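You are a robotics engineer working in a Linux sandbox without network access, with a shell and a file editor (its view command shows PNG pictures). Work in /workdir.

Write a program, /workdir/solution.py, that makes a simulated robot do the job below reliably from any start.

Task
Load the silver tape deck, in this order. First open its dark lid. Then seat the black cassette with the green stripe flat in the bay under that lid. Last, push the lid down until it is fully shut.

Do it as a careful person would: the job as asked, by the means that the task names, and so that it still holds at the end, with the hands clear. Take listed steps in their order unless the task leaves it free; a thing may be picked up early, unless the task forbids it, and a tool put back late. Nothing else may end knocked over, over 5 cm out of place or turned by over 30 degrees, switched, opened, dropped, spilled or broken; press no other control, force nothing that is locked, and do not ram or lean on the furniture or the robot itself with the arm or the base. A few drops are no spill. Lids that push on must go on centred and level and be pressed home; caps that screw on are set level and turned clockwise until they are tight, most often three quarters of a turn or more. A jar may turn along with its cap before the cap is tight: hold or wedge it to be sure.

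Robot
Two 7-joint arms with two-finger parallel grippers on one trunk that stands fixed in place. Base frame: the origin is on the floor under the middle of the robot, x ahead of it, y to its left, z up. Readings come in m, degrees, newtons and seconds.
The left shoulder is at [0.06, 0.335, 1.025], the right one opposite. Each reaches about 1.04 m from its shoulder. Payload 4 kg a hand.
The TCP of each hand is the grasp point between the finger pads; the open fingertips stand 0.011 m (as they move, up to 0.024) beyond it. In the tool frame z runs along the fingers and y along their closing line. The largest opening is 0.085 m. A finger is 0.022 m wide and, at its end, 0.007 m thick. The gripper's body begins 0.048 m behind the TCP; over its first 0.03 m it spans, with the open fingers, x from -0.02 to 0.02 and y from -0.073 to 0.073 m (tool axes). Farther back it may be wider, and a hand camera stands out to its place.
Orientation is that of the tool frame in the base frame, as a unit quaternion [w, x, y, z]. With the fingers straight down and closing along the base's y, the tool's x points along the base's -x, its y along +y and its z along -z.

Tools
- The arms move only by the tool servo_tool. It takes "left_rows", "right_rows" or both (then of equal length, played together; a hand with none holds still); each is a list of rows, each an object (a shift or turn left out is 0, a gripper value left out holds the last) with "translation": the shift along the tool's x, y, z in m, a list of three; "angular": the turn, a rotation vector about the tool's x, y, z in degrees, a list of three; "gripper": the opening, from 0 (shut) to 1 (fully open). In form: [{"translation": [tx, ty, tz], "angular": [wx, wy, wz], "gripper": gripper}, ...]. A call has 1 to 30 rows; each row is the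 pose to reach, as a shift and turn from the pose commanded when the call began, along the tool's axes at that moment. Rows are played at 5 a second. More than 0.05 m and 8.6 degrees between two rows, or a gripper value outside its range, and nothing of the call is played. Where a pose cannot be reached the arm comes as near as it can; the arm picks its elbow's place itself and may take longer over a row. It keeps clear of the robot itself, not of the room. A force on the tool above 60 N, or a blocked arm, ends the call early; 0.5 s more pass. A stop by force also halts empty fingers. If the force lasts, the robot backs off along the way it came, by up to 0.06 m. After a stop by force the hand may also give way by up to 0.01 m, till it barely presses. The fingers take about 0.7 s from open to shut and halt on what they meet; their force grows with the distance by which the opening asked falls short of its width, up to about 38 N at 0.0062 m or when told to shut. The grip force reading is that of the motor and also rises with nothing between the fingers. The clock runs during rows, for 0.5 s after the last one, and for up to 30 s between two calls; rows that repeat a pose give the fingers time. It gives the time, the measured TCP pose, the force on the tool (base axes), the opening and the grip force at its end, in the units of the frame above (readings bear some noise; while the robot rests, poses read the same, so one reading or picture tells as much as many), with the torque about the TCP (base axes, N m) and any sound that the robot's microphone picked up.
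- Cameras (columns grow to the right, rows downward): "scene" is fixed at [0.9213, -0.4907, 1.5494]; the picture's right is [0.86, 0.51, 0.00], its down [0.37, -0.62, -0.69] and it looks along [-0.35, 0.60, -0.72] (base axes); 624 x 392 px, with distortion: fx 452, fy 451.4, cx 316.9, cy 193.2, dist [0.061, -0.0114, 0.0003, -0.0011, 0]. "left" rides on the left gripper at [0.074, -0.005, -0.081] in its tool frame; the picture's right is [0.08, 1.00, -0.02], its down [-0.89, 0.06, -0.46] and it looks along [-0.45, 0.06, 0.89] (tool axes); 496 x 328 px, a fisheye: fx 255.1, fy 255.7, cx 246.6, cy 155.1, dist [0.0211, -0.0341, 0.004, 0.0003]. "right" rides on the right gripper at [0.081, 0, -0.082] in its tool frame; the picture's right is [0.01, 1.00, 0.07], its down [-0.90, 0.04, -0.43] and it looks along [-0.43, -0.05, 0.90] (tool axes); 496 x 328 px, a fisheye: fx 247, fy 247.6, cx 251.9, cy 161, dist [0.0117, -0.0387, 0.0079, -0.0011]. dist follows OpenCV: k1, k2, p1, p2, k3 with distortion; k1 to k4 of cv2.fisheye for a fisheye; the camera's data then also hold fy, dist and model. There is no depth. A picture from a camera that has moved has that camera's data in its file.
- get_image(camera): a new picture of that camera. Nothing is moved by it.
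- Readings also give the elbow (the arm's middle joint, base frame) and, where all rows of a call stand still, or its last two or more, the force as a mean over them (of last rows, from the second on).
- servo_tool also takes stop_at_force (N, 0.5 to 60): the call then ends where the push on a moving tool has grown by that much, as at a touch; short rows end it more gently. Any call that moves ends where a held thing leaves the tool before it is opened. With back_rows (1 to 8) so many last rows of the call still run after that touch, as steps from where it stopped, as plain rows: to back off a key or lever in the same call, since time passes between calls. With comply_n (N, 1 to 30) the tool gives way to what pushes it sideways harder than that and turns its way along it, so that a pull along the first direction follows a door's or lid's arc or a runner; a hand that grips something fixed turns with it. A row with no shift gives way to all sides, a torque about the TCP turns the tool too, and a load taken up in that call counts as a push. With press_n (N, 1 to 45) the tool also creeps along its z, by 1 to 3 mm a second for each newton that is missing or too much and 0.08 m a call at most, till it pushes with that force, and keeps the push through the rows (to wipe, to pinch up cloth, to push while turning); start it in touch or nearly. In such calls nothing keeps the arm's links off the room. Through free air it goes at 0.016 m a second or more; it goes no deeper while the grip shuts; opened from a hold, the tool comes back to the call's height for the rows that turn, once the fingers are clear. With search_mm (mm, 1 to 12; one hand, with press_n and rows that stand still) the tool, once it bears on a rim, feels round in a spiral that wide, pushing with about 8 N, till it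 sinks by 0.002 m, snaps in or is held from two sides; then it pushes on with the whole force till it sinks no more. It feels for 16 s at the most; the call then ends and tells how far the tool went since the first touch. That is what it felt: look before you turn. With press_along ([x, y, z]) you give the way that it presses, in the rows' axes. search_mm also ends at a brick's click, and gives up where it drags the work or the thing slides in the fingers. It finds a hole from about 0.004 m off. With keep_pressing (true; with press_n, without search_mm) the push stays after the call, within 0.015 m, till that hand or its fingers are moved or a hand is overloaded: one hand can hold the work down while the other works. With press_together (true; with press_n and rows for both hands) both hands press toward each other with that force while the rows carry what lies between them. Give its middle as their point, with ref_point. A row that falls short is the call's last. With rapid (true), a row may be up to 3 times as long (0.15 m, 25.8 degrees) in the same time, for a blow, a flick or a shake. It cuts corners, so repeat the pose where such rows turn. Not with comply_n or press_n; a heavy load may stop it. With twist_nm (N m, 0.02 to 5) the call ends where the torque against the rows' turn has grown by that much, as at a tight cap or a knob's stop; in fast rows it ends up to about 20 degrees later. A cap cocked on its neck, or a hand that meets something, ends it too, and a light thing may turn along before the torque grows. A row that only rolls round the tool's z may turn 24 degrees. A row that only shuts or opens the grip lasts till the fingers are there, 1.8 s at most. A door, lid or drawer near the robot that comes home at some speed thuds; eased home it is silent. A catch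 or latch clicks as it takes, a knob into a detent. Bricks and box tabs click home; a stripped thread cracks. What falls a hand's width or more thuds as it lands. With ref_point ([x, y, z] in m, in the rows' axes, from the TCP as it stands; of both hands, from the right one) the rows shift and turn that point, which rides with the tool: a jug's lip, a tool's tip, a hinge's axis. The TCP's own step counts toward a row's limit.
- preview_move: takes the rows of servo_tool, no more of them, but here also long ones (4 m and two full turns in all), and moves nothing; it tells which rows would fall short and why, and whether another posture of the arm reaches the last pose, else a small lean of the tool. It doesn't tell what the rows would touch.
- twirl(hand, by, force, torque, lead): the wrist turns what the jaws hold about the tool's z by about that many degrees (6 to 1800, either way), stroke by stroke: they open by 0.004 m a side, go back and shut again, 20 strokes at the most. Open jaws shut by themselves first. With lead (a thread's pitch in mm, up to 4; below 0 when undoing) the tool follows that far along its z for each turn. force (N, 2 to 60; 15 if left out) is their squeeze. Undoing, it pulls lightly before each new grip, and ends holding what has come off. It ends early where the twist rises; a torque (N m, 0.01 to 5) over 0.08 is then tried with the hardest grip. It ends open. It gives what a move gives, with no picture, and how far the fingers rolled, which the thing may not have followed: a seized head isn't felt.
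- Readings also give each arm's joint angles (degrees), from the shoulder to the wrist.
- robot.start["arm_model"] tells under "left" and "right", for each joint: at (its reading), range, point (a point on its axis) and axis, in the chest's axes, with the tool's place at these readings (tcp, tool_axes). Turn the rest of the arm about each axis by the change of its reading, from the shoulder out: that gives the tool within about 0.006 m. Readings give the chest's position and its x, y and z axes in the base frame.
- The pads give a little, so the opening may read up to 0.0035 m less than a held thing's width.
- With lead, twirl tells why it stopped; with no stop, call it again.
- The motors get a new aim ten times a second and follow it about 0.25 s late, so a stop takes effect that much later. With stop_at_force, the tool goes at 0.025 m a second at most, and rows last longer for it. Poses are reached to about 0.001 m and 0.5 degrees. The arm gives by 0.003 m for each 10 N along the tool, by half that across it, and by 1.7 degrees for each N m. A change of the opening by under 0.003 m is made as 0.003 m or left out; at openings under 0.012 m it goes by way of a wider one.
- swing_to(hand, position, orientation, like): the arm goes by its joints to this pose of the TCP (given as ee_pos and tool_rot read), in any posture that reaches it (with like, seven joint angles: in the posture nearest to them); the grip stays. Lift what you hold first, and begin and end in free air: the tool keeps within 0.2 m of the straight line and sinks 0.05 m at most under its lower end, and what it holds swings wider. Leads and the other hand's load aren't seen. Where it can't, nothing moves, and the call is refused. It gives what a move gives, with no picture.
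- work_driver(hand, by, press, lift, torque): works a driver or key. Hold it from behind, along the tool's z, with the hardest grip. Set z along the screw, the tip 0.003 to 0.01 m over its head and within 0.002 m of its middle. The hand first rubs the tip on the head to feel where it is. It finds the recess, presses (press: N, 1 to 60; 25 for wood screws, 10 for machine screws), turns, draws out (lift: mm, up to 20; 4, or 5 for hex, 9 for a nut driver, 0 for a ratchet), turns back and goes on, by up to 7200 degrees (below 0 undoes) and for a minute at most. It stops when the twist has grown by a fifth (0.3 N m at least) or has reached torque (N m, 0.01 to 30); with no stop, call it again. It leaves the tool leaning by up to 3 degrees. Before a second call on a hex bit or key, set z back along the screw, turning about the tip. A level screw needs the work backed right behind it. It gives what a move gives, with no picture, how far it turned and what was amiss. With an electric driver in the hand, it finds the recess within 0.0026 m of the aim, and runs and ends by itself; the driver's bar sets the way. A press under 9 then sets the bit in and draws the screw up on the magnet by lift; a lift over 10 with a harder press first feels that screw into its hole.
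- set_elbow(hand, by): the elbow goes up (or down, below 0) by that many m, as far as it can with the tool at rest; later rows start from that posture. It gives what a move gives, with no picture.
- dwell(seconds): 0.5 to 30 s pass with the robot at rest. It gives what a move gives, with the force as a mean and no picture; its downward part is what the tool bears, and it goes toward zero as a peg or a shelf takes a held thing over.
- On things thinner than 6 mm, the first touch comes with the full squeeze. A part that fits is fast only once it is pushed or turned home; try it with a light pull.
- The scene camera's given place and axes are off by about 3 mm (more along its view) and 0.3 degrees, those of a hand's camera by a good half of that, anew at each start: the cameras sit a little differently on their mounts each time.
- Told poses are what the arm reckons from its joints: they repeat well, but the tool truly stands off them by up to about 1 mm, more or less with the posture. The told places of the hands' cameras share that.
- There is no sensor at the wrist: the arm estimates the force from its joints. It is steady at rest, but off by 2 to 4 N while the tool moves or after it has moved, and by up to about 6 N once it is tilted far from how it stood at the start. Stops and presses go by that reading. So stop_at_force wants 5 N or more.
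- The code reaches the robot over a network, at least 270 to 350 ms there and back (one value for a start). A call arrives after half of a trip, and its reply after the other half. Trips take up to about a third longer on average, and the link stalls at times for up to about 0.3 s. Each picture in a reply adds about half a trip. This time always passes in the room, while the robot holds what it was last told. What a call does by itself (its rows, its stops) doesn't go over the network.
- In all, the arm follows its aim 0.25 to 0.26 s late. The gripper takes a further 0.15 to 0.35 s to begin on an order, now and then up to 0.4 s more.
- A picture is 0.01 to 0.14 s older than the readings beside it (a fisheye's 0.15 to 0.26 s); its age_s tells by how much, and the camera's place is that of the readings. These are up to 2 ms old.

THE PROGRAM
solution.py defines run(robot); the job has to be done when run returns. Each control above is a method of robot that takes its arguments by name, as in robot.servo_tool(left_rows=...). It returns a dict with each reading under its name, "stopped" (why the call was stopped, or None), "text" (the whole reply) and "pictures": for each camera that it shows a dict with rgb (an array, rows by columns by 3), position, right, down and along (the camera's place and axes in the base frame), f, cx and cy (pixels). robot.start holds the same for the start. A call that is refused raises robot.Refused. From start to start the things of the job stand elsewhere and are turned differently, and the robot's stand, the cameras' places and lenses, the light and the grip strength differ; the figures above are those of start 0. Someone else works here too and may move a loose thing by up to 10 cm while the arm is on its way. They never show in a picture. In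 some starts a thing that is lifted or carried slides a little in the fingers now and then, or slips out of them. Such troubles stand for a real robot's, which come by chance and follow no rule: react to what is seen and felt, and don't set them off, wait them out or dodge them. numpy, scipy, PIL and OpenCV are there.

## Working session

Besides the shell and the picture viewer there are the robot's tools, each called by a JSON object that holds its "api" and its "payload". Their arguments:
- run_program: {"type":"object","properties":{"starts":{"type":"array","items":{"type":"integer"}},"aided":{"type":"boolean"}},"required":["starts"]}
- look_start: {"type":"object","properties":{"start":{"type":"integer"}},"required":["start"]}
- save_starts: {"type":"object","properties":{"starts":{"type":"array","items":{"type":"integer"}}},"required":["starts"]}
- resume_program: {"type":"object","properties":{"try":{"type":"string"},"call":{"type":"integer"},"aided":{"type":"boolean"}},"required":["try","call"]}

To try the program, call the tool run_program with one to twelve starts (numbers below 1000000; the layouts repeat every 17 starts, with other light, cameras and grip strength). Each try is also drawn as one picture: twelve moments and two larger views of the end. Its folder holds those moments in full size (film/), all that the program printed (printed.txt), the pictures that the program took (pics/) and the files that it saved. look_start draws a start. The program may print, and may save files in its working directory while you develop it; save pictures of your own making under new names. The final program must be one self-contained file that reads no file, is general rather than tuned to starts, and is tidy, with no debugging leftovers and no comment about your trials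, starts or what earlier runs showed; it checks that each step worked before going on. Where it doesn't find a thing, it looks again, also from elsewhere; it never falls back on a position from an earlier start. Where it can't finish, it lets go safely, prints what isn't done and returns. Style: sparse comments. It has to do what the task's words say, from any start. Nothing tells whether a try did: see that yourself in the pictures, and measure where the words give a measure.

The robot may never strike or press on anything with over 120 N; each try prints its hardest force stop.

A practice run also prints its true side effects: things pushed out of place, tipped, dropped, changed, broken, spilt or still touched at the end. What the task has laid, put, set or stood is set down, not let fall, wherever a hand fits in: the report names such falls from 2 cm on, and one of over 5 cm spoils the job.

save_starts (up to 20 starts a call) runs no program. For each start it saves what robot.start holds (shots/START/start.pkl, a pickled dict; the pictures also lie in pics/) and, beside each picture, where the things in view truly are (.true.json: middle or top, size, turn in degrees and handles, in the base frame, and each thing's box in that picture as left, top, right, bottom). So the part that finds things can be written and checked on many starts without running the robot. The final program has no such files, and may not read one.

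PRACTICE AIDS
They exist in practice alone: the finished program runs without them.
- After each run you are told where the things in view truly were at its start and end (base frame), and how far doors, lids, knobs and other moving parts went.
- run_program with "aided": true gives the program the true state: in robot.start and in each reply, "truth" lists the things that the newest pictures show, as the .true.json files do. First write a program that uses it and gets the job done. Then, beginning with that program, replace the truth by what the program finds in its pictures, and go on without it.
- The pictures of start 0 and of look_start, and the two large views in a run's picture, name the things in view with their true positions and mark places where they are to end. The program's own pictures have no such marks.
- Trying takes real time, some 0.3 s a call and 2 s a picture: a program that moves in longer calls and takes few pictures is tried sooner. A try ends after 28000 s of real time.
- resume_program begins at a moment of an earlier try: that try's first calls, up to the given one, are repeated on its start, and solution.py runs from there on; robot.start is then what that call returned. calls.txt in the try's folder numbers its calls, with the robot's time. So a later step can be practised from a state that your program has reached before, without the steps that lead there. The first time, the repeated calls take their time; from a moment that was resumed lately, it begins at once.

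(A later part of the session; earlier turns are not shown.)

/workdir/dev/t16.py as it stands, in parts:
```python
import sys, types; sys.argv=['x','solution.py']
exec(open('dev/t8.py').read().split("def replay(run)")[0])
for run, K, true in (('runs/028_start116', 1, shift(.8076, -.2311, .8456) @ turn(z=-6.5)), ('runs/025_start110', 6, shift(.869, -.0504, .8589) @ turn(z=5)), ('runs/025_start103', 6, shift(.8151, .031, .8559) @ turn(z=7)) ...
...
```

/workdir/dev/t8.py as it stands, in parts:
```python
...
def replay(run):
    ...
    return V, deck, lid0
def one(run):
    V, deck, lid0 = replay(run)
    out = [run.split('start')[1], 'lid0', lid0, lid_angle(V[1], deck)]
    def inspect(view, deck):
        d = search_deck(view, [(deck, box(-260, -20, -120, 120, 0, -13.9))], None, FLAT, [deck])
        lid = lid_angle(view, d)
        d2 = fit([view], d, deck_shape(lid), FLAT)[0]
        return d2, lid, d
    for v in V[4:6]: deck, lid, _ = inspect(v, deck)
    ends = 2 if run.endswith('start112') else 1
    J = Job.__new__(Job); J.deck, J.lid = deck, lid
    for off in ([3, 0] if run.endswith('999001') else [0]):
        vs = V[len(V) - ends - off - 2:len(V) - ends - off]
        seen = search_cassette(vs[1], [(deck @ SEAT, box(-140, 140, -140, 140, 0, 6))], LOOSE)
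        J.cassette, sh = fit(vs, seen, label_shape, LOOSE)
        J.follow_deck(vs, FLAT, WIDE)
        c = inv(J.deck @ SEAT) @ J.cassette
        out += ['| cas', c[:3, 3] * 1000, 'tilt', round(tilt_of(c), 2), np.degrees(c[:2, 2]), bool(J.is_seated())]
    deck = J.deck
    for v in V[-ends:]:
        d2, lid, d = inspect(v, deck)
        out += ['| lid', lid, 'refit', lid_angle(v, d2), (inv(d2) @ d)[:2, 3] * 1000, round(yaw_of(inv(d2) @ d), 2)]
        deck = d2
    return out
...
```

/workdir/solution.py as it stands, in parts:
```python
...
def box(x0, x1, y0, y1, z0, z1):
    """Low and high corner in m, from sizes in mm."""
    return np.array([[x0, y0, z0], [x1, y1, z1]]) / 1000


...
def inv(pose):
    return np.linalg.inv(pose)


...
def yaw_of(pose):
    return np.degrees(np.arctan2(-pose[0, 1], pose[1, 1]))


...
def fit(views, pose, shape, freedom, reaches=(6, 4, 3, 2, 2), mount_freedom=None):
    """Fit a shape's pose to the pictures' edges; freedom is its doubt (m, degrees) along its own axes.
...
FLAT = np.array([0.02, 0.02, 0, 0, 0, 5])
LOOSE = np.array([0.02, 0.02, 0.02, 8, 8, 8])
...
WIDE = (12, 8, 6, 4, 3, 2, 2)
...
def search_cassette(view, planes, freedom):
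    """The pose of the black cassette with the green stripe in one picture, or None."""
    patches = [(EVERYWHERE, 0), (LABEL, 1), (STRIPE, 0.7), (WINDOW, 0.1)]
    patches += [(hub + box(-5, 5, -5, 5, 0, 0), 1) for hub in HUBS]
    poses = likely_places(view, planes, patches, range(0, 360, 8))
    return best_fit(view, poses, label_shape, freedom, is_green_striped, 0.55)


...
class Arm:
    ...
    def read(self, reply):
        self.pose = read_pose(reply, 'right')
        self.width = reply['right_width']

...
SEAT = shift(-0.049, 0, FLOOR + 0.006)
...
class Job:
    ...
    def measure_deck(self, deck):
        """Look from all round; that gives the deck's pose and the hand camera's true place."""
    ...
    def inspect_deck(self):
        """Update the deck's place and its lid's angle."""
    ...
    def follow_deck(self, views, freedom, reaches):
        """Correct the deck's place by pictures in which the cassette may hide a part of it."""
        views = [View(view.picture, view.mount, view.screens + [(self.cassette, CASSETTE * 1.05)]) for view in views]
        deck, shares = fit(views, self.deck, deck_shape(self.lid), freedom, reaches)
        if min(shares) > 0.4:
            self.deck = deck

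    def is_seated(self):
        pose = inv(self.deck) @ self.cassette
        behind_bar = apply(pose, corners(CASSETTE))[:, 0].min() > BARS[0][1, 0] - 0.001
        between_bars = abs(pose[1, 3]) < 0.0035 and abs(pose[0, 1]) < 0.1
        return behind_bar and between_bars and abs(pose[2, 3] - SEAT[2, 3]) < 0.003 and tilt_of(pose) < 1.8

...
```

{"api": "run_program", "payload": {"starts": [170012,340013,510014,680015,850016,1709,3401,5105,6807,8503,10206,11910]}}

```text
start 170012: the program ran to its end; ended at 155 s after 67 calls; force stops 0; side effects: cassette tape was let fall 3 cm into its place; picture: runs/032_start170012/film.png
truly, at the start (base frame, m): tape deck lid middle [0.845, -0.114, 0.869], turned to -0.0 degrees (shut 0.0, open 100.0); cassette tape middle [0.621, -0.01, 0.812], turned 135.0 degrees; tape deck bay top [0.849, -0.114, 0.85], turned -90.0 degrees; cassette tape middle [0.626, -0.186, 0.812], turned -98.0 degrees; mug middle [0.729, -0.386, 0.854], turned 101.0 degrees; tape deck stop key middle [0.758, -0.169, 0.853], slid to -0.0 (shut 0.0, open 0.003); tape deck fast forward key middle [0.758, -0.133, 0.853], slid to -0.0 (shut 0.0, open 0.003); tape deck play key middle [0.758, -0.097, 0.853], slid to -0.0 (shut 0.0, open 0.003); tape deck rewind key middle [0.757, -0.061, 0.853], slid to -0.0 (shut 0.0, open 0.003); slide scanner power switch middle [0.833, -0.384, 0.866], slid to 0.0 (shut 0.0, open 0.014)
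truly, at the end (base frame, m): tape deck lid middle [0.845, -0.114, 0.869], turned to -0.0 degrees (shut 0.0, open 100.0); cassette tape middle [0.854, -0.114, 0.856], turned -88.0 degrees; tape deck bay top [0.849, -0.114, 0.85], turned -90.0 degrees; tape deck fast forward key middle [0.758, -0.133, 0.853], slid to -0.0 (shut 0.0, open 0.003); tape deck play key middle [0.757, -0.097, 0.853], slid to -0.0 (shut 0.0, open 0.003); tape deck stop key middle [0.758, -0.169, 0.853], slid to -0.0 (shut 0.0, open 0.003); tape deck rewind key middle [0.757, -0.061, 0.853], slid to -0.0 (shut 0.0, open 0.003); cassette tape middle [0.626, -0.186, 0.812], turned -98.0 degrees; tape deck middle [0.866, -0.114, 0.836], turned -90.0 degrees; record player stop key middle [0.752, 0.135, 0.872], slid to -0.0 (shut 0.0, open 0.002); mug middle [0.729, -0.386, 0.854], turned 101.0 degrees; record player start key middle [0.751, 0.185, 0.872], slid to -0.0 (shut 0.0, open 0.002); archive bench slide top drawer middle [0.731, -0.135, 0.68], slid to 0.0 (shut 0.0, open 0.368); slide scanner power switch middle [0.833, -0.384, 0.866], slid to 0.0 (shut 0.0, open 0.014); yellow label record middle [0.619, 0.174, 0.807], turned -2.0 degrees; record player tone arm middle [0.912, 0.162, 0.91], turned to -0.0 degrees (shut 0.0, open 4.0)
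truly, parts that move: tape deck lid turns from 0 (shut) to 100 (open) degrees: -0 at the start, -0 to 97.7 on the way, -0 at the end; tape deck stop key slides from 0 (shut) to 3 (open) mm: -0 at the start, -0 to -0 on the way, -0 at the end; tape deck fast forward key slides from 0 (shut) to 3 (open) mm: -0 at the start, -0 to -0 on the way, -0 at the end; tape deck play key slides from 0 (shut) to 3 (open) mm: -0 at the start, -0 to -0 on the way, -0 at the end; tape deck rewind key slides from 0 (shut) to 3 (open) mm: -0 at the start, -0 to -0 on the way, -0 at the end; slide scanner power switch slides from 0 (shut) to 14 (open) mm: 0 at the start, 0 to 0 on the way, 0 at the end; record player stop key slides from 0 (shut) to 2 (open) mm: -0 at the start, -0 to -0 on the way, -0 at the end; archive bench slide top drawer slides from 0 (shut) to 368 (open) mm: 0 at the start, 0 to 0 on the way, 0 at the end
Done: the cassette is seated and the lid is shut.

start 340013: the program ran to its end; ended at 159 s after 73 calls; force stops 0; side effects: none; picture: runs/032_start340013/film.png
truly, at the start (base frame, m): tape deck lid middle [0.879, -0.031, 0.861], turned to -0.0 degrees (shut 0.0, open 100.0); cassette tape middle [0.645, 0.09, 0.804], turned 16.0 degrees; tape deck bay top [0.883, -0.03, 0.842], turned -84.0 degrees; box of gauze pads middle [0.658, -0.294, 0.851], turned -118.0 degrees; cassette tape middle [0.669, -0.125, 0.804], turned -92.0 degrees
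truly, at the end (base frame, m): tape deck lid middle [0.879, -0.031, 0.861], turned to -0.0 degrees (shut 0.0, open 100.0); cassette tape middle [0.88, -0.031, 0.848], turned -84.0 degrees; tape deck bay top [0.883, -0.03, 0.842], turned -84.0 degrees; tape deck fast forward key middle [0.794, -0.058, 0.845], slid to -0.0 (shut 0.0, open 0.003); tape deck play key middle [0.79, -0.022, 0.845], slid to -0.0 (shut 0.0, open 0.003); tape deck stop key middle [0.798, -0.094, 0.845], slid to -0.0 (shut 0.0, open 0.003); tape deck rewind key middle [0.786, 0.013, 0.845], slid to -0.0 (shut 0.0, open 0.003); cassette tape middle [0.669, -0.125, 0.804], turned -92.0 degrees; tape deck middle [0.899, -0.028, 0.828], turned -84.0 degrees; box of gauze pads middle [0.658, -0.294, 0.851], turned -118.0 degrees; record player stop key middle [0.761, 0.208, 0.864], slid to -0.0 (shut 0.0, open 0.002); record player start key middle [0.755, 0.257, 0.864], slid to -0.0 (shut 0.0, open 0.002); archive bench slide top drawer middle [0.768, -0.063, 0.672], slid to 0.0 (shut 0.0, open 0.368); slide scanner power switch middle [0.895, -0.301, 0.858], slid to 0.0 (shut 0.0, open 0.014); yellow label record middle [0.624, 0.233, 0.799], turned 4.0 degrees; record player tone arm middle [0.917, 0.25, 0.901], turned to -0.0 degrees (shut 0.0, open 4.0)
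truly, parts that move: tape deck lid turns from 0 (shut) to 100 (open) degrees: -0 at the start, -0 to 97.8 on the way, -0 at the end; tape deck fast forward key slides from 0 (shut) to 3 (open) mm: -0 at the start, -0 to -0 on the way, -0 at the end; tape deck play key slides from 0 (shut) to 3 (open) mm: -0 at the start, -0 to -0 on the way, -0 at the end; tape deck stop key slides from 0 (shut) to 3 (open) mm: -0 at the start, -0 to -0 on the way, -0 at the end; tape deck rewind key slides from 0 (shut) to 3 (open) mm: -0 at the start, -0 to -0 on the way, -0 at the end; record player stop key slides from 0 (shut) to 2 (open) mm: -0 at the start, -0 to -0 on the way, -0 at the end; archive bench slide top drawer slides from 0 (shut) to 368 (open) mm: 0 at the start, 0 to 0 on the way, 0 at the end; slide scanner power switch slides from 0 (shut) to 14 (open) mm: 0 at the start, 0 to 0 on the way, 0 at the end
Done: the cassette is seated and the lid is shut.

start 510014: the program ran to its end; ended at 162 s after 72 calls; force stops 0; side effects: none; picture: runs/032_start510014/film.png
truly, at the start (base frame, m): tape deck lid middle [0.803, -0.231, 0.858], turned to -0.0 degrees (shut 0.0, open 100.0); cassette tape middle [0.546, -0.069, 0.801], turned -33.0 degrees; tape deck bay top [0.807, -0.231, 0.839], turned -96.0 degrees; record player stop key middle [0.741, 0.028, 0.861], slid to -0.0 (shut 0.0, open 0.002); yellow label record middle [0.613, 0.083, 0.796], turned -9.0 degrees; record player start key middle [0.746, 0.078, 0.861], slid to -0.0 (shut 0.0, open 0.002); tape deck rewind key middle [0.723, -0.167, 0.842], slid to -0.0 (shut 0.0, open 0.003); tape deck play key middle [0.719, -0.203, 0.842], slid to -0.0 (shut 0.0, open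 0.003); red label record middle [0.637, 0.292, 0.796], turned 22.0 degrees; record player tone arm middle [0.903, 0.035, 0.899], turned to -0.0 degrees (shut 0.0, open 4.0); tape deck fast forward key middle [0.715, -0.239, 0.842], slid to -0.0 (shut 0.0, open 0.003); cassette tape middle [0.577, -0.275, 0.801], turned -104.0 degrees; tape deck stop key middle [0.71, -0.274, 0.842], slid to -0.0 (shut 0.0, open 0.003); record player platter middle [0.884, 0.208, 0.869], turned to -0.0 degrees (shut 0.0, open 360.0); record player middle [0.879, 0.163, 0.838], turned -96.0 degrees; record player speed switch middle [0.776, 0.341, 0.864], slid to 0.0 (shut 0.0, open 0.014)
truly, at the end (base frame, m): tape deck lid middle [0.803, -0.231, 0.858], turned to -0.0 degrees (shut 0.0, open 100.0); cassette tape middle [0.807, -0.232, 0.845], turned -99.0 degrees; tape deck bay top [0.807, -0.231, 0.839], turned -96.0 degrees; tape deck fast forward key middle [0.714, -0.239, 0.842], slid to -0.0 (shut 0.0, open 0.003); tape deck play key middle [0.718, -0.203, 0.842], slid to -0.0 (shut 0.0, open 0.003); tape deck stop key middle [0.71, -0.274, 0.842], slid to -0.0 (shut 0.0, open 0.003); tape deck rewind key middle [0.722, -0.167, 0.842], slid to -0.0 (shut 0.0, open 0.003); cassette tape middle [0.577, -0.275, 0.801], turned -104.0 degrees; tape deck middle [0.824, -0.233, 0.825], turned -96.0 degrees; cactus middle [0.64, -0.461, 0.876], turned -48.0 degrees; record player stop key middle [0.741, 0.028, 0.861], slid to -0.0 (shut 0.0, open 0.002); record player start key middle [0.746, 0.078, 0.861], slid to -0.0 (shut 0.0, open 0.002); archive bench slide top drawer middle [0.688, -0.238, 0.669], slid to 0.0 (shut 0.0, open 0.368); slide scanner power switch middle [0.759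, -0.497, 0.855], slid to 0.0 (shut 0.0, open 0.014); yellow label record middle [0.613, 0.083, 0.796], turned -9.0 degrees; record player tone arm middle [0.903, 0.035, 0.899], turned to -0.0 degrees (shut 0.0, open 4.0)
truly, parts that move: tape deck lid turns from 0 (shut) to 100 (open) degrees: -0 at the start, -0 to 97.1 on the way, -0 at the end; record player stop key slides from 0 (shut) to 2 (open) mm: -0 at the start, -0 to -0 on the way, -0 at the end; record player start key slides from 0 (shut) to 2 (open) mm: -0 at the start, -0 to -0 on the way, -0 at the end; tape deck rewind key slides from 0 (shut) to 3 (open) mm: -0 at the start, -0 to -0 on the way, -0 at the end; tape deck play key slides from 0 (shut) to 3 (open) mm: -0 at the start, -0 to -0 on the way, -0 at the end; record player tone arm turns from 0 (shut) to 4 (open) degrees: -0 at the start, -0 to -0 on the way, -0 at the end; tape deck fast forward key slides from 0 (shut) to 3 (open) mm: -0 at the start, -0 to -0 on the way, -0 at the end; tape deck stop key slides from 0 (shut) to 3 (open) mm: -0 at the start, -0 to -0 on the way, -0 at the end
Done: the cassette is seated and the lid is shut.

start 680015: the program ran to its end; ended at 140 s after 61 calls; force stops 0; side effects: none; picture: runs/032_start680015/film.png
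truly, at the start (base frame, m): tape deck lid middle [0.856, 0.022, 0.865], turned to -0.0 degrees (shut 0.0, open 100.0); cassette tape middle [0.622, 0.105, 0.808], turned -146.0 degrees; tape deck bay top [0.859, 0.022, 0.846], turned -86.0 degrees; cassette tape middle [0.642, -0.064, 0.808], turned -94.0 degrees; tape deck stop key middle [0.773, -0.039, 0.849], slid to -0.0 (shut 0.0, open 0.003); yellow label record middle [0.611, 0.295, 0.803], turned 1.0 degrees; tape deck fast forward key middle [0.77, -0.003, 0.849], slid to -0.0 (shut 0.0, open 0.003); tape deck play key middle [0.767, 0.033, 0.849], slid to -0.0 (shut 0.0, open 0.003); tape deck rewind key middle [0.765, 0.069, 0.849], slid to -0.0 (shut 0.0, open 0.003); record player stop key middle [0.746, 0.264, 0.868], slid to -0.0 (shut 0.0, open 0.002)
truly, at the end (base frame, m): tape deck lid middle [0.856, 0.022, 0.865], turned to -0.0 degrees (shut 0.0, open 100.0); cassette tape middle [0.857, 0.022, 0.852], turned -86.0 degrees; tape deck bay top [0.859, 0.022, 0.846], turned -86.0 degrees; tape deck play key middle [0.767, 0.033, 0.849], slid to -0.0 (shut 0.0, open 0.003); tape deck fast forward key middle [0.77, -0.003, 0.849], slid to -0.0 (shut 0.0, open 0.003); tape deck rewind key middle [0.764, 0.069, 0.849], slid to -0.0 (shut 0.0, open 0.003); tape deck stop key middle [0.772, -0.039, 0.849], slid to -0.0 (shut 0.0, open 0.003); cassette tape middle [0.642, -0.064, 0.808], turned -94.0 degrees; tape deck middle [0.876, 0.023, 0.832], turned -86.0 degrees; record player stop key middle [0.746, 0.264, 0.868], slid to -0.0 (shut 0.0, open 0.002); record player start key middle [0.743, 0.314, 0.868], slid to -0.0 (shut 0.0, open 0.002); archive bench slide top drawer middle [0.744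, -0.007, 0.676], slid to 0.0 (shut 0.0, open 0.368); slide scanner power switch middle [0.862, -0.249, 0.862], slid to 0.0 (shut 0.0, open 0.014); yellow label record middle [0.611, 0.295, 0.803], turned 1.0 degrees; record player tone arm middle [0.904, 0.301, 0.906], turned to -0.0 degrees (shut 0.0, open 4.0); slide scanner scan key middle [0.869, -0.32, 0.862], slid to -0.0 (shut 0.0, open 0.002)
truly, parts that move: tape deck lid turns from 0 (shut) to 100 (open) degrees: -0 at the start, -0 to 97.1 on the way, -0 at the end; tape deck stop key slides from 0 (shut) to 3 (open) mm: -0 at the start, -0 to -0 on the way, -0 at the end; tape deck fast forward key slides from 0 (shut) to 3 (open) mm: -0 at the start, -0 to -0 on the way, -0 at the end; tape deck play key slides from 0 (shut) to 3 (open) mm: -0 at the start, -0 to -0 on the way, -0 at the end; tape deck rewind key slides from 0 (shut) to 3 (open) mm: -0 at the start, -0 to -0 on the way, -0 at the end; record player stop key slides from 0 (shut) to 2 (open) mm: -0 at the start, -0 to -0 on the way, -0 at the end; archive bench slide top drawer slides from 0 (shut) to 368 (open) mm: 0 at the start, 0 to 0 on the way, 0 at the end; slide scanner power switch slides from 0 (shut) to 14 (open) mm: 0 at the start, 0 to 0 on the way, 0 at the end
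Done: the cassette is seated and the lid is shut.

start 850016: the program ran to its end; ended at 149 s after 63 calls; force stops 0; side effects: none; picture: runs/032_start850016/film.png
truly, at the start (base frame, m): tape deck lid middle [0.867, -0.069, 0.864], turned to -0.0 degrees (shut 0.0, open 100.0); cassette tape middle [0.679, 0.023, 0.807], turned 5.0 degrees; tape deck bay top [0.871, -0.069, 0.845], turned -86.0 degrees; cactus middle [0.68, -0.294, 0.882], turned -138.0 degrees
truly, at the end (base frame, m): tape deck lid middle [0.867, -0.069, 0.864], turned to -0.0 degrees (shut 0.0, open 100.0); cassette tape middle [0.869, -0.069, 0.851], turned -86.0 degrees; tape deck bay top [0.871, -0.069, 0.845], turned -86.0 degrees; tape deck fast forward key middle [0.781, -0.092, 0.848], slid to -0.0 (shut 0.0, open 0.003); tape deck play key middle [0.779, -0.056, 0.848], slid to -0.0 (shut 0.0, open 0.003); tape deck stop key middle [0.783, -0.128, 0.848], slid to -0.0 (shut 0.0, open 0.003); tape deck rewind key middle [0.776, -0.021, 0.848], slid to -0.0 (shut 0.0, open 0.003); cassette tape middle [0.653, -0.153, 0.807], turned -94.0 degrees; cactus middle [0.68, -0.294, 0.882], turned -138.0 degrees; tape deck middle [0.888, -0.068, 0.831], turned -86.0 degrees; record player stop key middle [0.76, 0.175, 0.867], slid to -0.0 (shut 0.0, open 0.002); record player start key middle [0.757, 0.225, 0.867], slid to -0.0 (shut 0.0, open 0.002); archive bench slide top drawer middle [0.755, -0.096, 0.675], slid to 0.0 (shut 0.0, open 0.368); slide scanner power switch middle [0.871, -0.339, 0.861], slid to 0.0 (shut 0.0, open 0.014); yellow label record middle [0.625, 0.206, 0.802], turned 1.0 degrees; record player tone arm middle [0.918, 0.21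, 0.904], turned to -0.0 degrees (shut 0.0, open 4.0)
truly, parts that move: tape deck lid turns from 0 (shut) to 100 (open) degrees: -0 at the start, -0 to 97.4 on the way, -0 at the end; tape deck play key slides from 0 (shut) to 3 (open) mm: -0 at the start, -0 to -0 on the way, -0 at the end; tape deck fast forward key slides from 0 (shut) to 3 (open) mm: -0 at the start, -0 to -0 on the way, -0 at the end; tape deck rewind key slides from 0 (shut) to 3 (open) mm: -0 at the start, -0 to -0 on the way, -0 at the end; tape deck stop key slides from 0 (shut) to 3 (open) mm: -0 at the start, -0 to -0 on the way, -0 at the end; record player stop key slides from 0 (shut) to 2 (open) mm: -0 at the start, -0 to -0 on the way, -0 at the end; archive bench slide top drawer slides from 0 (shut) to 368 (open) mm: 0 at the start, 0 to 0 on the way, 0 at the end; record player start key slides from 0 (shut) to 2 (open) mm: -0 at the start, -0 to -0 on the way, -0 at the end
Done: the cassette is seated and the lid is shut.

start 1709: the program ran to its end; ended at 151 s after 71 calls; force stops 0; side effects: none; picture: runs/032_start1709/film.png
truly, at the start (base frame, m): tape deck lid middle [0.859, -0.1, 0.858], turned to -0.0 degrees (shut 0.0, open 100.0); cassette tape middle [0.637, -0.008, 0.802], turned -174.0 degrees; tape deck bay top [0.863, -0.1, 0.84], turned -92.0 degrees; yellow label record middle [0.643, 0.196, 0.797], turned -4.0 degrees; box of gauze pads middle [0.688, -0.303, 0.848], turned 89.0 degrees; record player stop key middle [0.775, 0.152, 0.862], slid to -0.0 (shut 0.0, open 0.002); cassette tape middle [0.638, -0.164, 0.802], turned -100.0 degrees; record player start key middle [0.776, 0.202, 0.862], slid to -0.0 (shut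 0.0, open 0.002)
truly, at the end (base frame, m): tape deck lid middle [0.859, -0.1, 0.858], turned to -0.0 degrees (shut 0.0, open 100.0); cassette tape middle [0.861, -0.098, 0.846], turned -91.0 degrees; tape deck bay top [0.863, -0.1, 0.84], turned -92.0 degrees; tape deck play key middle [0.772, -0.08, 0.843], slid to -0.0 (shut 0.0, open 0.003); tape deck fast forward key middle [0.771, -0.116, 0.843], slid to -0.0 (shut 0.0, open 0.003); tape deck rewind key middle [0.773, -0.044, 0.843], slid to -0.0 (shut 0.0, open 0.003); tape deck stop key middle [0.77, -0.152, 0.843], slid to -0.0 (shut 0.0, open 0.003); cassette tape middle [0.638, -0.164, 0.802], turned -100.0 degrees; box of gauze pads middle [0.688, -0.303, 0.848], turned 89.0 degrees; tape deck middle [0.88, -0.1, 0.826], turned -92.0 degrees; record player stop key middle [0.775, 0.152, 0.862], slid to -0.0 (shut 0.0, open 0.002); record player start key middle [0.776, 0.202, 0.862], slid to -0.0 (shut 0.0, open 0.002); archive bench slide top drawer middle [0.745, -0.117, 0.669], slid to 0.0 (shut 0.0, open 0.368); slide scanner power switch middle [0.838, -0.369, 0.856], slid to 0.0 (shut 0.0, open 0.014); yellow label record middle [0.643, 0.196, 0.797], turned -4.0 degrees; record player tone arm middle [0.935, 0.173, 0.899], turned to -0.0 degrees (shut 0.0, open 4.0)
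truly, parts that move: tape deck lid turns from 0 (shut) to 100 (open) degrees: -0 at the start, -0 to 98.1 on the way, -0 at the end; record player stop key slides from 0 (shut) to 2 (open) mm: -0 at the start, -0 to -0 on the way, -0 at the end; record player start key slides from 0 (shut) to 2 (open) mm: -0 at the start, -0 to -0 on the way, -0 at the end; tape deck fast forward key slides from 0 (shut) to 3 (open) mm: -0 at the start, -0 to -0 on the way, -0 at the end; tape deck play key slides from 0 (shut) to 3 (open) mm: -0 at the start, -0 to -0 on the way, -0 at the end; tape deck stop key slides from 0 (shut) to 3 (open) mm: -0 at the start, -0 to -0 on the way, -0 at the end; tape deck rewind key slides from 0 (shut) to 3 (open) mm: -0 at the start, -0 to -0 on the way, -0 at the end; archive bench slide top drawer slides from 0 (shut) to 368 (open) mm: 0 at the start, 0 to 0 on the way, 0 at the end
Done: the cassette is seated and the lid is shut.

start 3401: the program ran to its end; ended at 139 s after 61 calls; force stops 0; side effects: none; picture: runs/032_start3401/film.png
truly, at the start (base frame, m): tape deck lid middle [0.812, 0.031, 0.869], turned to -0.0 degrees (shut 0.0, open 100.0); cassette tape middle [0.578, 0.111, 0.812], turned -51.0 degrees; tape deck bay top [0.816, 0.031, 0.85], turned -83.0 degrees; cassette tape middle [0.603, -0.065, 0.812], turned -91.0 degrees; lid middle [0.727, -0.261, 0.914], turned -106.0 degrees; yellow label record middle [0.555, 0.292, 0.807], turned 4.0 degrees; record player stop key middle [0.692, 0.268, 0.872], slid to -0.0 (shut 0.0, open 0.002); record player start key middle [0.686, 0.318, 0.872], slid to -0.0 (shut 0.0, open 0.002); tape deck stop key middle [0.732, -0.033, 0.853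], slid to -0.0 (shut 0.0, open 0.003); tape deck fast forward key middle [0.727, 0.003, 0.853], slid to -0.0 (shut 0.0, open 0.003); tea tin middle [0.727, -0.261, 0.863], turned -106.0 degrees; tape deck play key middle [0.723, 0.039, 0.853], slid to -0.0 (shut 0.0, open 0.003); tape deck rewind key middle [0.719, 0.074, 0.853], slid to -0.0 (shut 0.0, open 0.003)
truly, at the end (base frame, m): tape deck lid middle [0.812, 0.031, 0.869], turned to -0.0 degrees (shut 0.0, open 100.0); cassette tape middle [0.814, 0.031, 0.856], turned -83.0 degrees; tape deck bay top [0.816, 0.031, 0.85], turned -83.0 degrees; tape deck play key middle [0.723, 0.038, 0.853], slid to -0.0 (shut 0.0, open 0.003); tape deck fast forward key middle [0.727, 0.003, 0.853], slid to -0.0 (shut 0.0, open 0.003); tape deck rewind key middle [0.719, 0.074, 0.853], slid to -0.0 (shut 0.0, open 0.003); tape deck stop key middle [0.732, -0.033, 0.853], slid to -0.0 (shut 0.0, open 0.003); cassette tape middle [0.603, -0.065, 0.812], turned -91.0 degrees; tape deck middle [0.832, 0.033, 0.836], turned -83.0 degrees; lid middle [0.727, -0.261, 0.914], turned -106.0 degrees; record player stop key middle [0.692, 0.268, 0.872], slid to -0.0 (shut 0.0, open 0.002); tea tin middle [0.727, -0.261, 0.863], turned -106.0 degrees; record player start key middle [0.686, 0.318, 0.872], slid to -0.0 (shut 0.0, open 0.002); archive bench slide top drawer middle [0.701, -0.002, 0.68], slid to 0.0 (shut 0.0, open 0.368); slide scanner power switch middle [0.83, -0.239, 0.866], slid to 0.0 (shut 0.0, open 0.014); yellow label record middle [0.555, 0.292, 0.807], turned 4.0 degrees
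truly, parts that move: tape deck lid turns from 0 (shut) to 100 (open) degrees: -0 at the start, -0 to 97 on the way, -0 at the end; record player stop key slides from 0 (shut) to 2 (open) mm: -0 at the start, -0 to -0 on the way, -0 at the end; record player start key slides from 0 (shut) to 2 (open) mm: -0 at the start, -0 to -0 on the way, -0 at the end; tape deck stop key slides from 0 (shut) to 3 (open) mm: -0 at the start, -0 to -0 on the way, -0 at the end; tape deck fast forward key slides from 0 (shut) to 3 (open) mm: -0 at the start, -0 to -0 on the way, -0 at the end; tape deck play key slides from 0 (shut) to 3 (open) mm: -0 at the start, -0 to -0 on the way, -0 at the end; tape deck rewind key slides from 0 (shut) to 3 (open) mm: -0 at the start, -0 to -0 on the way, -0 at the end; record player speed switch slides from 0 (shut) to 14 (open) mm: 0 at the start, 0 to 0 on the way, 0 at the end
Done: the cassette is seated and the lid is shut.

start 5105: the program ran to its end; ended at 135 s after 61 calls; force stops 0; side effects: none; picture: runs/032_start5105/film.png
truly, at the start (base frame, m): tape deck lid middle [0.836, -0.063, 0.872], turned to -0.0 degrees (shut 0.0, open 100.0); cassette tape middle [0.565, 0.022, 0.815], turned -123.0 degrees; tape deck bay top [0.839, -0.062, 0.853], turned -87.0 degrees; yellow label record middle [0.595, 0.214, 0.81], turned 0.0 degrees
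truly, at the end (base frame, m): tape deck lid middle [0.835, -0.062, 0.872], turned to -0.0 degrees (shut 0.0, open 100.0); cassette tape middle [0.838, -0.062, 0.859], turned -87.0 degrees; tape deck bay top [0.839, -0.062, 0.853], turned -87.0 degrees; tape deck play key middle [0.747, -0.049, 0.856], slid to -0.0 (shut 0.0, open 0.003); tape deck fast forward key middle [0.749, -0.085, 0.856], slid to -0.0 (shut 0.0, open 0.003); tape deck rewind key middle [0.745, -0.013, 0.856], slid to -0.0 (shut 0.0, open 0.003); tape deck stop key middle [0.751, -0.121, 0.856], slid to -0.0 (shut 0.0, open 0.003); cassette tape middle [0.62, -0.145, 0.815], turned -95.0 degrees; cactus middle [0.664, -0.286, 0.89], turned 26.0 degrees; tape deck middle [0.856, -0.061, 0.839], turned -87.0 degrees; record player stop key middle [0.73, 0.182, 0.875], slid to -0.0 (shut 0.0, open 0.002); record player start key middle [0.728, 0.232, 0.875], slid to -0.0 (shut 0.0, open 0.002); archive bench slide top drawer middle [0.723, -0.089, 0.683], slid to 0.0 (shut 0.0, open 0.368); slide scanner power switch middle [0.837, -0.333, 0.869], slid to 0.0 (shut 0.0, open 0.014); yellow label record middle [0.595, 0.214, 0.81], turned 0.0 degrees; record player tone arm middle [0.889, 0.216, 0.913], turned to -0.0 degrees (shut 0.0, open 4.0)
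truly, parts that move: tape deck lid turns from 0 (shut) to 100 (open) degrees: -0 at the start, -0 to 97.3 on the way, -0 at the end; tape deck play key slides from 0 (shut) to 3 (open) mm: -0 at the start, -0 to -0 on the way, -0 at the end; tape deck fast forward key slides from 0 (shut) to 3 (open) mm: -0 at the start, -0 to -0 on the way, -0 at the end; tape deck rewind key slides from 0 (shut) to 3 (open) mm: -0 at the start, -0 to -0 on the way, -0 at the end; tape deck stop key slides from 0 (shut) to 3 (open) mm: -0 at the start, -0 to -0 on the way, -0 at the end; record player stop key slides from 0 (shut) to 2 (open) mm: -0 at the start, -0 to -0 on the way, -0 at the end; archive bench slide top drawer slides from 0 (shut) to 368 (open) mm: 0 at the start, 0 to 0 on the way, 0 at the end; record player start key slides from 0 (shut) to 2 (open) mm: -0 at the start, -0 to -0 on the way, -0 at the end
Done: the cassette is seated and the lid is shut.

start 6807: the program ran to its end; ended at 157 s after 71 calls; force stops 0; side effects: none; picture: runs/032_start6807/film.png
truly, at the start (base frame, m): tape deck lid middle [0.879, -0.186, 0.865], turned to -0.0 degrees (shut 0.0, open 100.0); cassette tape middle [0.698, -0.092, 0.808], turned -149.0 degrees; tape deck bay top [0.883, -0.186, 0.846], turned -93.0 degrees; yellow label record middle [0.671, 0.116, 0.803], turned -6.0 degrees; record player stop key middle [0.801, 0.069, 0.868], slid to -0.0 (shut 0.0, open 0.002); record player start key middle [0.804, 0.119, 0.868], slid to -0.0 (shut 0.0, open 0.002)
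truly, at the end (base frame, m): tape deck lid middle [0.879, -0.186, 0.865], turned to -0.0 degrees (shut 0.0, open 100.0); cassette tape middle [0.882, -0.187, 0.852], turned -93.0 degrees; tape deck bay top [0.882, -0.186, 0.846], turned -93.0 degrees; tape deck fast forward key middle [0.791, -0.199, 0.849], slid to -0.0 (shut 0.0, open 0.003); tape deck play key middle [0.792, -0.163, 0.849], slid to -0.0 (shut 0.0, open 0.003); tape deck stop key middle [0.789, -0.235, 0.849], slid to -0.0 (shut 0.0, open 0.003); tape deck rewind key middle [0.794, -0.127, 0.849], slid to -0.0 (shut 0.0, open 0.003); cassette tape middle [0.656, -0.244, 0.808], turned -101.0 degrees; tape deck middle [0.899, -0.187, 0.832], turned -93.0 degrees; tall speaker middle [0.747, -0.45, 0.897], turned -115.0 degrees; record player stop key middle [0.801, 0.069, 0.868], slid to -0.0 (shut 0.0, open 0.002); record player start key middle [0.804, 0.119, 0.868], slid to -0.0 (shut 0.0, open 0.002); archive bench slide top drawer middle [0.764, -0.2, 0.676], slid to 0.0 (shut 0.0, open 0.368); slide scanner power switch middle [0.851, -0.455, 0.862], slid to 0.0 (shut 0.0, open 0.014); yellow label record middle [0.671, 0.116, 0.803], turned -6.0 degrees; record player tone arm middle [0.962, 0.085, 0.905], turned to -0.0 degrees (shut 0.0, open 4.0)
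truly, parts that move: tape deck lid turns from 0 (shut) to 100 (open) degrees: -0 at the start, -0 to 96.5 on the way, -0 at the end; record player stop key slides from 0 (shut) to 2 (open) mm: -0 at the start, -0 to -0 on the way, -0 at the end; record player start key slides from 0 (shut) to 2 (open) mm: -0 at the start, -0 to -0 on the way, -0 at the end; tape deck fast forward key slides from 0 (shut) to 3 (open) mm: -0 at the start, -0 to -0 on the way, -0 at the end; tape deck play key slides from 0 (shut) to 3 (open) mm: -0 at the start, -0 to -0 on the way, -0 at the end; tape deck stop key slides from 0 (shut) to 3 (open) mm: -0 at the start, -0 to -0 on the way, -0 at the end; tape deck rewind key slides from 0 (shut) to 3 (open) mm: -0 at the start, -0 to -0 on the way, -0 at the end; archive bench slide top drawer slides from 0 (shut) to 368 (open) mm: 0 at the start, 0 to 0 on the way, 0 at the end
Done: the cassette is seated and the lid is shut.

start 8503: the program ran to its end; ended at 186 s after 83 calls; force stops 0; side effects: none; picture: runs/032_start8503/film.png
truly, at the start (base frame, m): tape deck lid middle [0.849, -0.118, 0.863], turned to -0.0 degrees (shut 0.0, open 100.0); cassette tape middle [0.621, -0.041, 0.806], turned 33.0 degrees; tape deck bay top [0.852, -0.119, 0.844], turned -95.0 degrees; yellow label record middle [0.65, 0.19, 0.801], turned -8.0 degrees; record player stop key middle [0.779, 0.139, 0.866], slid to -0.0 (shut 0.0, open 0.002); record player start key middle [0.784, 0.189, 0.866], slid to -0.0 (shut 0.0, open 0.002); cassette tape middle [0.624, -0.169, 0.806], turned -103.0 degrees; box of gauze pads middle [0.685, -0.327, 0.853], turned -138.0 degrees; tape deck rewind key middle [0.766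, -0.057, 0.847], slid to -0.0 (shut 0.0, open 0.003)
truly, at the end (base frame, m): tape deck lid middle [0.849, -0.118, 0.863], turned to -0.0 degrees (shut 0.0, open 100.0); cassette tape middle [0.85, -0.119, 0.85], turned -95.0 degrees; tape deck bay top [0.852, -0.119, 0.844], turned -95.0 degrees; tape deck fast forward key middle [0.76, -0.129, 0.847], slid to -0.0 (shut 0.0, open 0.003); tape deck play key middle [0.763, -0.093, 0.847], slid to -0.0 (shut 0.0, open 0.003); tape deck stop key middle [0.757, -0.164, 0.847], slid to -0.0 (shut 0.0, open 0.003); tape deck rewind key middle [0.766, -0.057, 0.847], slid to -0.0 (shut 0.0, open 0.003); cassette tape middle [0.624, -0.169, 0.806], turned -103.0 degrees; box of gauze pads middle [0.685, -0.327, 0.853], turned -138.0 degrees; tape deck middle [0.869, -0.12, 0.83], turned -95.0 degrees; record player stop key middle [0.779, 0.139, 0.866], slid to -0.0 (shut 0.0, open 0.002); record player start key middle [0.784, 0.189, 0.866], slid to -0.0 (shut 0.0, open 0.002); archive bench slide top drawer middle [0.733, -0.128, 0.674], slid to 0.0 (shut 0.0, open 0.368); slide scanner power switch middle [0.811, -0.386, 0.86], slid to 0.0 (shut 0.0, open 0.014); yellow label record middle [0.65, 0.19, 0.801], turned -8.0 degrees; record player tone arm middle [0.941, 0.15, 0.904], turned to -0.0 degrees (shut 0.0, open 4.0)
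truly, parts that move: tape deck lid turns from 0 (shut) to 100 (open) degrees: -0 at the start, -0 to 96.6 on the way, -0 at the end; record player stop key slides from 0 (shut) to 2 (open) mm: -0 at the start, -0 to -0 on the way, -0 at the end; record player start key slides from 0 (shut) to 2 (open) mm: -0 at the start, -0 to -0 on the way, -0 at the end; tape deck rewind key slides from 0 (shut) to 3 (open) mm: -0 at the start, -0 to -0 on the way, -0 at the end; tape deck play key slides from 0 (shut) to 3 (open) mm: -0 at the start, -0 to -0 on the way, -0 at the end; tape deck fast forward key slides from 0 (shut) to 3 (open) mm: -0 at the start, -0 to -0 on the way, -0 at the end; tape deck stop key slides from 0 (shut) to 3 (open) mm: -0 at the start, -0 to -0 on the way, -0 at the end; archive bench slide top drawer slides from 0 (shut) to 368 (open) mm: 0 at the start, 0 to 0 on the way, 0 at the end
Done: the cassette is seated and the lid is shut.

start 10206: the program ran to its end; ended at 139 s after 62 calls; force stops 0; side effects: none; picture: runs/032_start10206/film.png
truly, at the start (base frame, m): tape deck lid middle [0.857, 0.02, 0.856], turned to -0.0 degrees (shut 0.0, open 100.0); cassette tape middle [0.63, 0.089, 0.799], turned -174.0 degrees; tape deck bay top [0.861, 0.02, 0.837], turned -84.0 degrees; cassette tape middle [0.647, -0.074, 0.799], turned -92.0 degrees; cactus middle [0.698, -0.228, 0.874], turned 163.0 degrees
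truly, at the end (base frame, m): tape deck lid middle [0.857, 0.019, 0.856], turned to -0.0 degrees (shut 0.0, open 100.0); cassette tape middle [0.859, 0.02, 0.843], turned -84.0 degrees; tape deck bay top [0.861, 0.02, 0.837], turned -84.0 degrees; tape deck play key middle [0.768, 0.028, 0.84], slid to -0.0 (shut 0.0, open 0.003); tape deck fast forward key middle [0.772, -0.008, 0.84], slid to -0.0 (shut 0.0, open 0.003); tape deck rewind key middle [0.764, 0.064, 0.84], slid to -0.0 (shut 0.0, open 0.003); tape deck stop key middle [0.776, -0.044, 0.84], slid to -0.0 (shut 0.0, open 0.003); cassette tape middle [0.647, -0.074, 0.799], turned -92.0 degrees; lid middle [0.87, -0.165, 0.884], turned -25.0 degrees; cactus middle [0.698, -0.228, 0.874], turned 163.0 degrees; tape deck middle [0.877, 0.022, 0.823], turned -84.0 degrees; record player stop key middle [0.739, 0.258, 0.859], slid to -0.0 (shut 0.0, open 0.002); pill bottle middle [0.87, -0.165, 0.841], turned -25.0 degrees; record player start key middle [0.733, 0.308, 0.859], slid to -0.0 (shut 0.0, open 0.002); archive bench slide top drawer middle [0.746, -0.013, 0.667], slid to 0.0 (shut 0.0, open 0.368); slide scanner power switch middle [0.873, -0.25, 0.853], slid to 0.0 (shut 0.0, open 0.014)
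truly, parts that move: tape deck lid turns from 0 (shut) to 100 (open) degrees: -0 at the start, -0 to 97.3 on the way, -0 at the end; tape deck fast forward key slides from 0 (shut) to 3 (open) mm: -0 at the start, -0 to -0 on the way, -0 at the end; tape deck play key slides from 0 (shut) to 3 (open) mm: -0 at the start, -0 to -0 on the way, -0 at the end; tape deck stop key slides from 0 (shut) to 3 (open) mm: -0 at the start, -0 to -0 on the way, -0 at the end; tape deck rewind key slides from 0 (shut) to 3 (open) mm: -0 at the start, -0 to -0 on the way, -0 at the end; record player stop key slides from 0 (shut) to 2 (open) mm: -0 at the start, -0 to -0 on the way, -0 at the end; archive bench slide top drawer slides from 0 (shut) to 368 (open) mm: 0 at the start, 0 to 0 on the way, 0 at the end; slide scanner power switch slides from 0 (shut) to 14 (open) mm: 0 at the start, 0 to 0 on the way, 0 at the end
Done: the cassette is seated and the lid is shut.

start 11910: the program ran to its end; ended at 149 s after 62 calls; force stops 0; side effects: none; picture: runs/032_start11910/film.png
truly, at the start (base frame, m): tape deck lid middle [0.841, -0.149, 0.862], turned to -0.0 degrees (shut 0.0, open 100.0); cassette tape middle [0.586, -0.023, 0.805], turned 68.0 degrees; tape deck bay top [0.844, -0.149, 0.843], turned -91.0 degrees; yellow label record middle [0.623, 0.146, 0.8], turned -4.0 degrees; record player start key middle [0.756, 0.153, 0.865], slid to -0.0 (shut 0.0, open 0.002); record player stop key middle [0.755, 0.103, 0.865], slid to -0.0 (shut 0.0, open 0.002); red label record middle [0.628, 0.356, 0.8], turned 27.0 degrees; cassette tape middle [0.62, -0.214, 0.805], turned -99.0 degrees
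truly, at the end (base frame, m): tape deck lid middle [0.841, -0.149, 0.862], turned to -0.0 degrees (shut 0.0, open 100.0); cassette tape middle [0.843, -0.15, 0.849], turned -92.0 degrees; tape deck bay top [0.844, -0.149, 0.843], turned -91.0 degrees; tape deck play key middle [0.754, -0.129, 0.846], slid to -0.0 (shut 0.0, open 0.003); tape deck fast forward key middle [0.753, -0.165, 0.846], slid to -0.0 (shut 0.0, open 0.003); tape deck rewind key middle [0.755, -0.093, 0.846], slid to -0.0 (shut 0.0, open 0.003); tape deck stop key middle [0.752, -0.201, 0.846], slid to -0.0 (shut 0.0, open 0.003); cassette tape middle [0.62, -0.214, 0.805], turned -99.0 degrees; tape deck middle [0.861, -0.15, 0.829], turned -91.0 degrees; mug middle [0.655, -0.377, 0.847], turned 107.0 degrees; record player stop key middle [0.755, 0.103, 0.865], slid to -0.0 (shut 0.0, open 0.002); lid middle [0.854, -0.343, 0.89], turned -58.0 degrees; pill bottle middle [0.854, -0.343, 0.847], turned -58.0 degrees; record player start key middle [0.756, 0.153, 0.865], slid to -0.0 (shut 0.0, open 0.002); archive bench slide top drawer middle [0.726, -0.167, 0.673], slid to 0.0 (shut 0.0, open 0.368); slide scanner power switch middle [0.821, -0.419, 0.859], slid to 0.0 (shut 0.0, open 0.014)
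truly, parts that move: tape deck lid turns from 0 (shut) to 100 (open) degrees: -0 at the start, -0 to 96.8 on the way, -0 at the end; record player start key slides from 0 (shut) to 2 (open) mm: -0 at the start, -0 to -0 on the way, -0 at the end; record player stop key slides from 0 (shut) to 2 (open) mm: -0 at the start, -0 to -0 on the way, -0 at the end; tape deck play key slides from 0 (shut) to 3 (open) mm: -0 at the start, -0 to -0 on the way, -0 at the end; tape deck fast forward key slides from 0 (shut) to 3 (open) mm: -0 at the start, -0 to -0 on the way, -0 at the end; tape deck rewind key slides from 0 (shut) to 3 (open) mm: -0 at the start, -0 to -0 on the way, -0 at the end; tape deck stop key slides from 0 (shut) to 3 (open) mm: -0 at the start, -0 to -0 on the way, -0 at the end; archive bench slide top drawer slides from 0 (shut) to 368 (open) mm: 0 at the start, 0 to 0 on the way, 0 at the end
Done: the cassette is seated and the lid is shut.
```

```bash
cd /workdir/runs; for d in 031_* 032_*; do printf "%16s " $d; awk '{printf "%s", ($4=="get_image"?"P":($4=="swing_to"?"W":"s"))}' $d/calls.txt; echo; done
```

```text
 031_start345670 sWPsPsPssPsPsssssssPssssPsPsPssPssPsssPsPsssssPsPsPssssssssPss
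 031_start810004 sWPsPsPssPsPsssssssPssssPsPsPssPssPssPsPsssssPsPsPsssssPsPsPssssssssPss
  032_start10206 sWPsPsPssPsPsssssssPssssPsPsPssPssPsssPsPsssssPsPsPssssssssPss
  032_start11910 sWPsPsPssPsPsssssssPssssPsPsPssPssPsssPsPsssssPsPsPssssssssPss
 032_start170012 sWPsPsPssPsPsssssssPssssPsPsPssPssPssssssPsPsPsssssPsPsPssssssssPss
   032_start1709 sWPsPsPssPsPsssssssPssssPsPsPssPssPsPsPssPssPssPsPsssssPsPsPssssssssPss
 032_start340013 sWPsPsPssPsPsssssssPssssPsPsPssPssPsPsPssPssPsssPsPssssssPsPsPssssssssPss
   032_start3401 sWPsPsPssPsPsssssssPssssPsPsPssPssPssPsPsssssPsPsPssssssssPss
 032_start510014 sWPsPsPssPsPsssssssPssssPsPsPsssPssPssPsPsssssPsPsPsssssPsPsPssssssssPss
   032_start5105 sWPsPsPssPsPsssssssPssssPsPsPssPssPssPsPsssssPsPsPssssssssPss
 032_start680015 sWPsPsPssPsPsssssssPssssPsPsPssPssPssPsPsssssPsPsPssssssssPss
   032_start6807 sWPsPsPssPsPsssssssPssssPsPsPssPssPssPsPsssssPsPsPsssssPsPsPssssssssPss
 032_start850016 sWPsPsPssPsPsssssssPssssPsPsPssPssPsssPsPssssssPsPsPssssssssPss
   032_start8503 sWPsPsPssPsPsssssssPssssPsPsPssPssPsPsPssPssPsssPsPssssssPsPsPsssssPsPsPssssssssPss
```

```bash
cd /workdir; cp solution.py dev/v4_final.py; cat > dev/t17.py <<'E'
import sys, types; sys.argv=['x','solution.py']
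exec(open('dev/t8.py').read().split("def one(run)")[0])
ims=[]
for run in ['031_start810004','032_start510014','032_start6807','032_start8503','032_start170012']:
    V, _, _ = replay('runs/' + run); it = iter(V)
    J = Job.__new__(Job); J.arm = types.SimpleNamespace(move=lambda *a, **k: True, look=lambda: next(it), mount=V[0].mount)
    J.measure_deck(_ := replay('runs/' + run)[1]); J.inspect_deck(); J.inspect_deck()
    out = [run]
    for vs in (V[-6:-4], V[-3:-1]):
        seen = search_cassette(vs[1], [(J.deck @ SEAT, box(-140, 140, -140, 140, 0, 6))], LOOSE)
        J.cassette, sh = fit(vs, seen, label_shape, LOOSE); J.follow_deck(vs, FLAT, WIDE)
        c = inv(J.deck @ SEAT) @ J.cassette
        out += ['|', c[:3, 3] * 1000, 'tilt', np.degrees(c[:2, 2]), 'yaw', round(yaw_of(c), 1), bool(J.is_seated())]
    print(*out)
E
python3 dev/t17.py; python3 -c "
from PIL import Image
W=Image.new('RGB',(1280,1200))
W.paste(Image.open('runs/032_start170012/film.png').crop((0,0,1280,600)),(0,0)); W.paste(Image.open('runs/032_start8503/film.png').crop((0,0,1280,600)),(0,600)); W.save('/tmp/two.png')"
```

```text
031_start810004 | [11.6  0.5  0. ] tilt [-0.1 -0.2] yaw -0.1 True | [-0.1  0.1  0.4] tilt [ 0.1 -0.2] yaw -1.1 True
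032_start510014 | [ 8.3 -0.4  0.6] tilt [-0.2 -0.1] yaw -2.7 True | [ 0.9 -1.   0.1] tilt [-0.2  0. ] yaw -2.5 True
032_start6807 | [-2.4  1.1  2.6] tilt [4.3 0.1] yaw 0.2 False | [-0.  -1.3 -0.1] tilt [-0.4  0.1] yaw -0.3 True
032_start8503 | [-2.7 -1.   2.6] tilt [ 4.6 -0.1] yaw -0.2 False | [-2.  -1.   0.6] tilt [ 0.3 -0.1] yaw 0.1 True
032_start170012 | [ 6.2  0.5 -0.2] tilt [-0.1 -0.1] yaw 1.7 True | [ 6.1  0.5 -0.2] tilt [-0.1 -0.1] yaw 1.7 True
```

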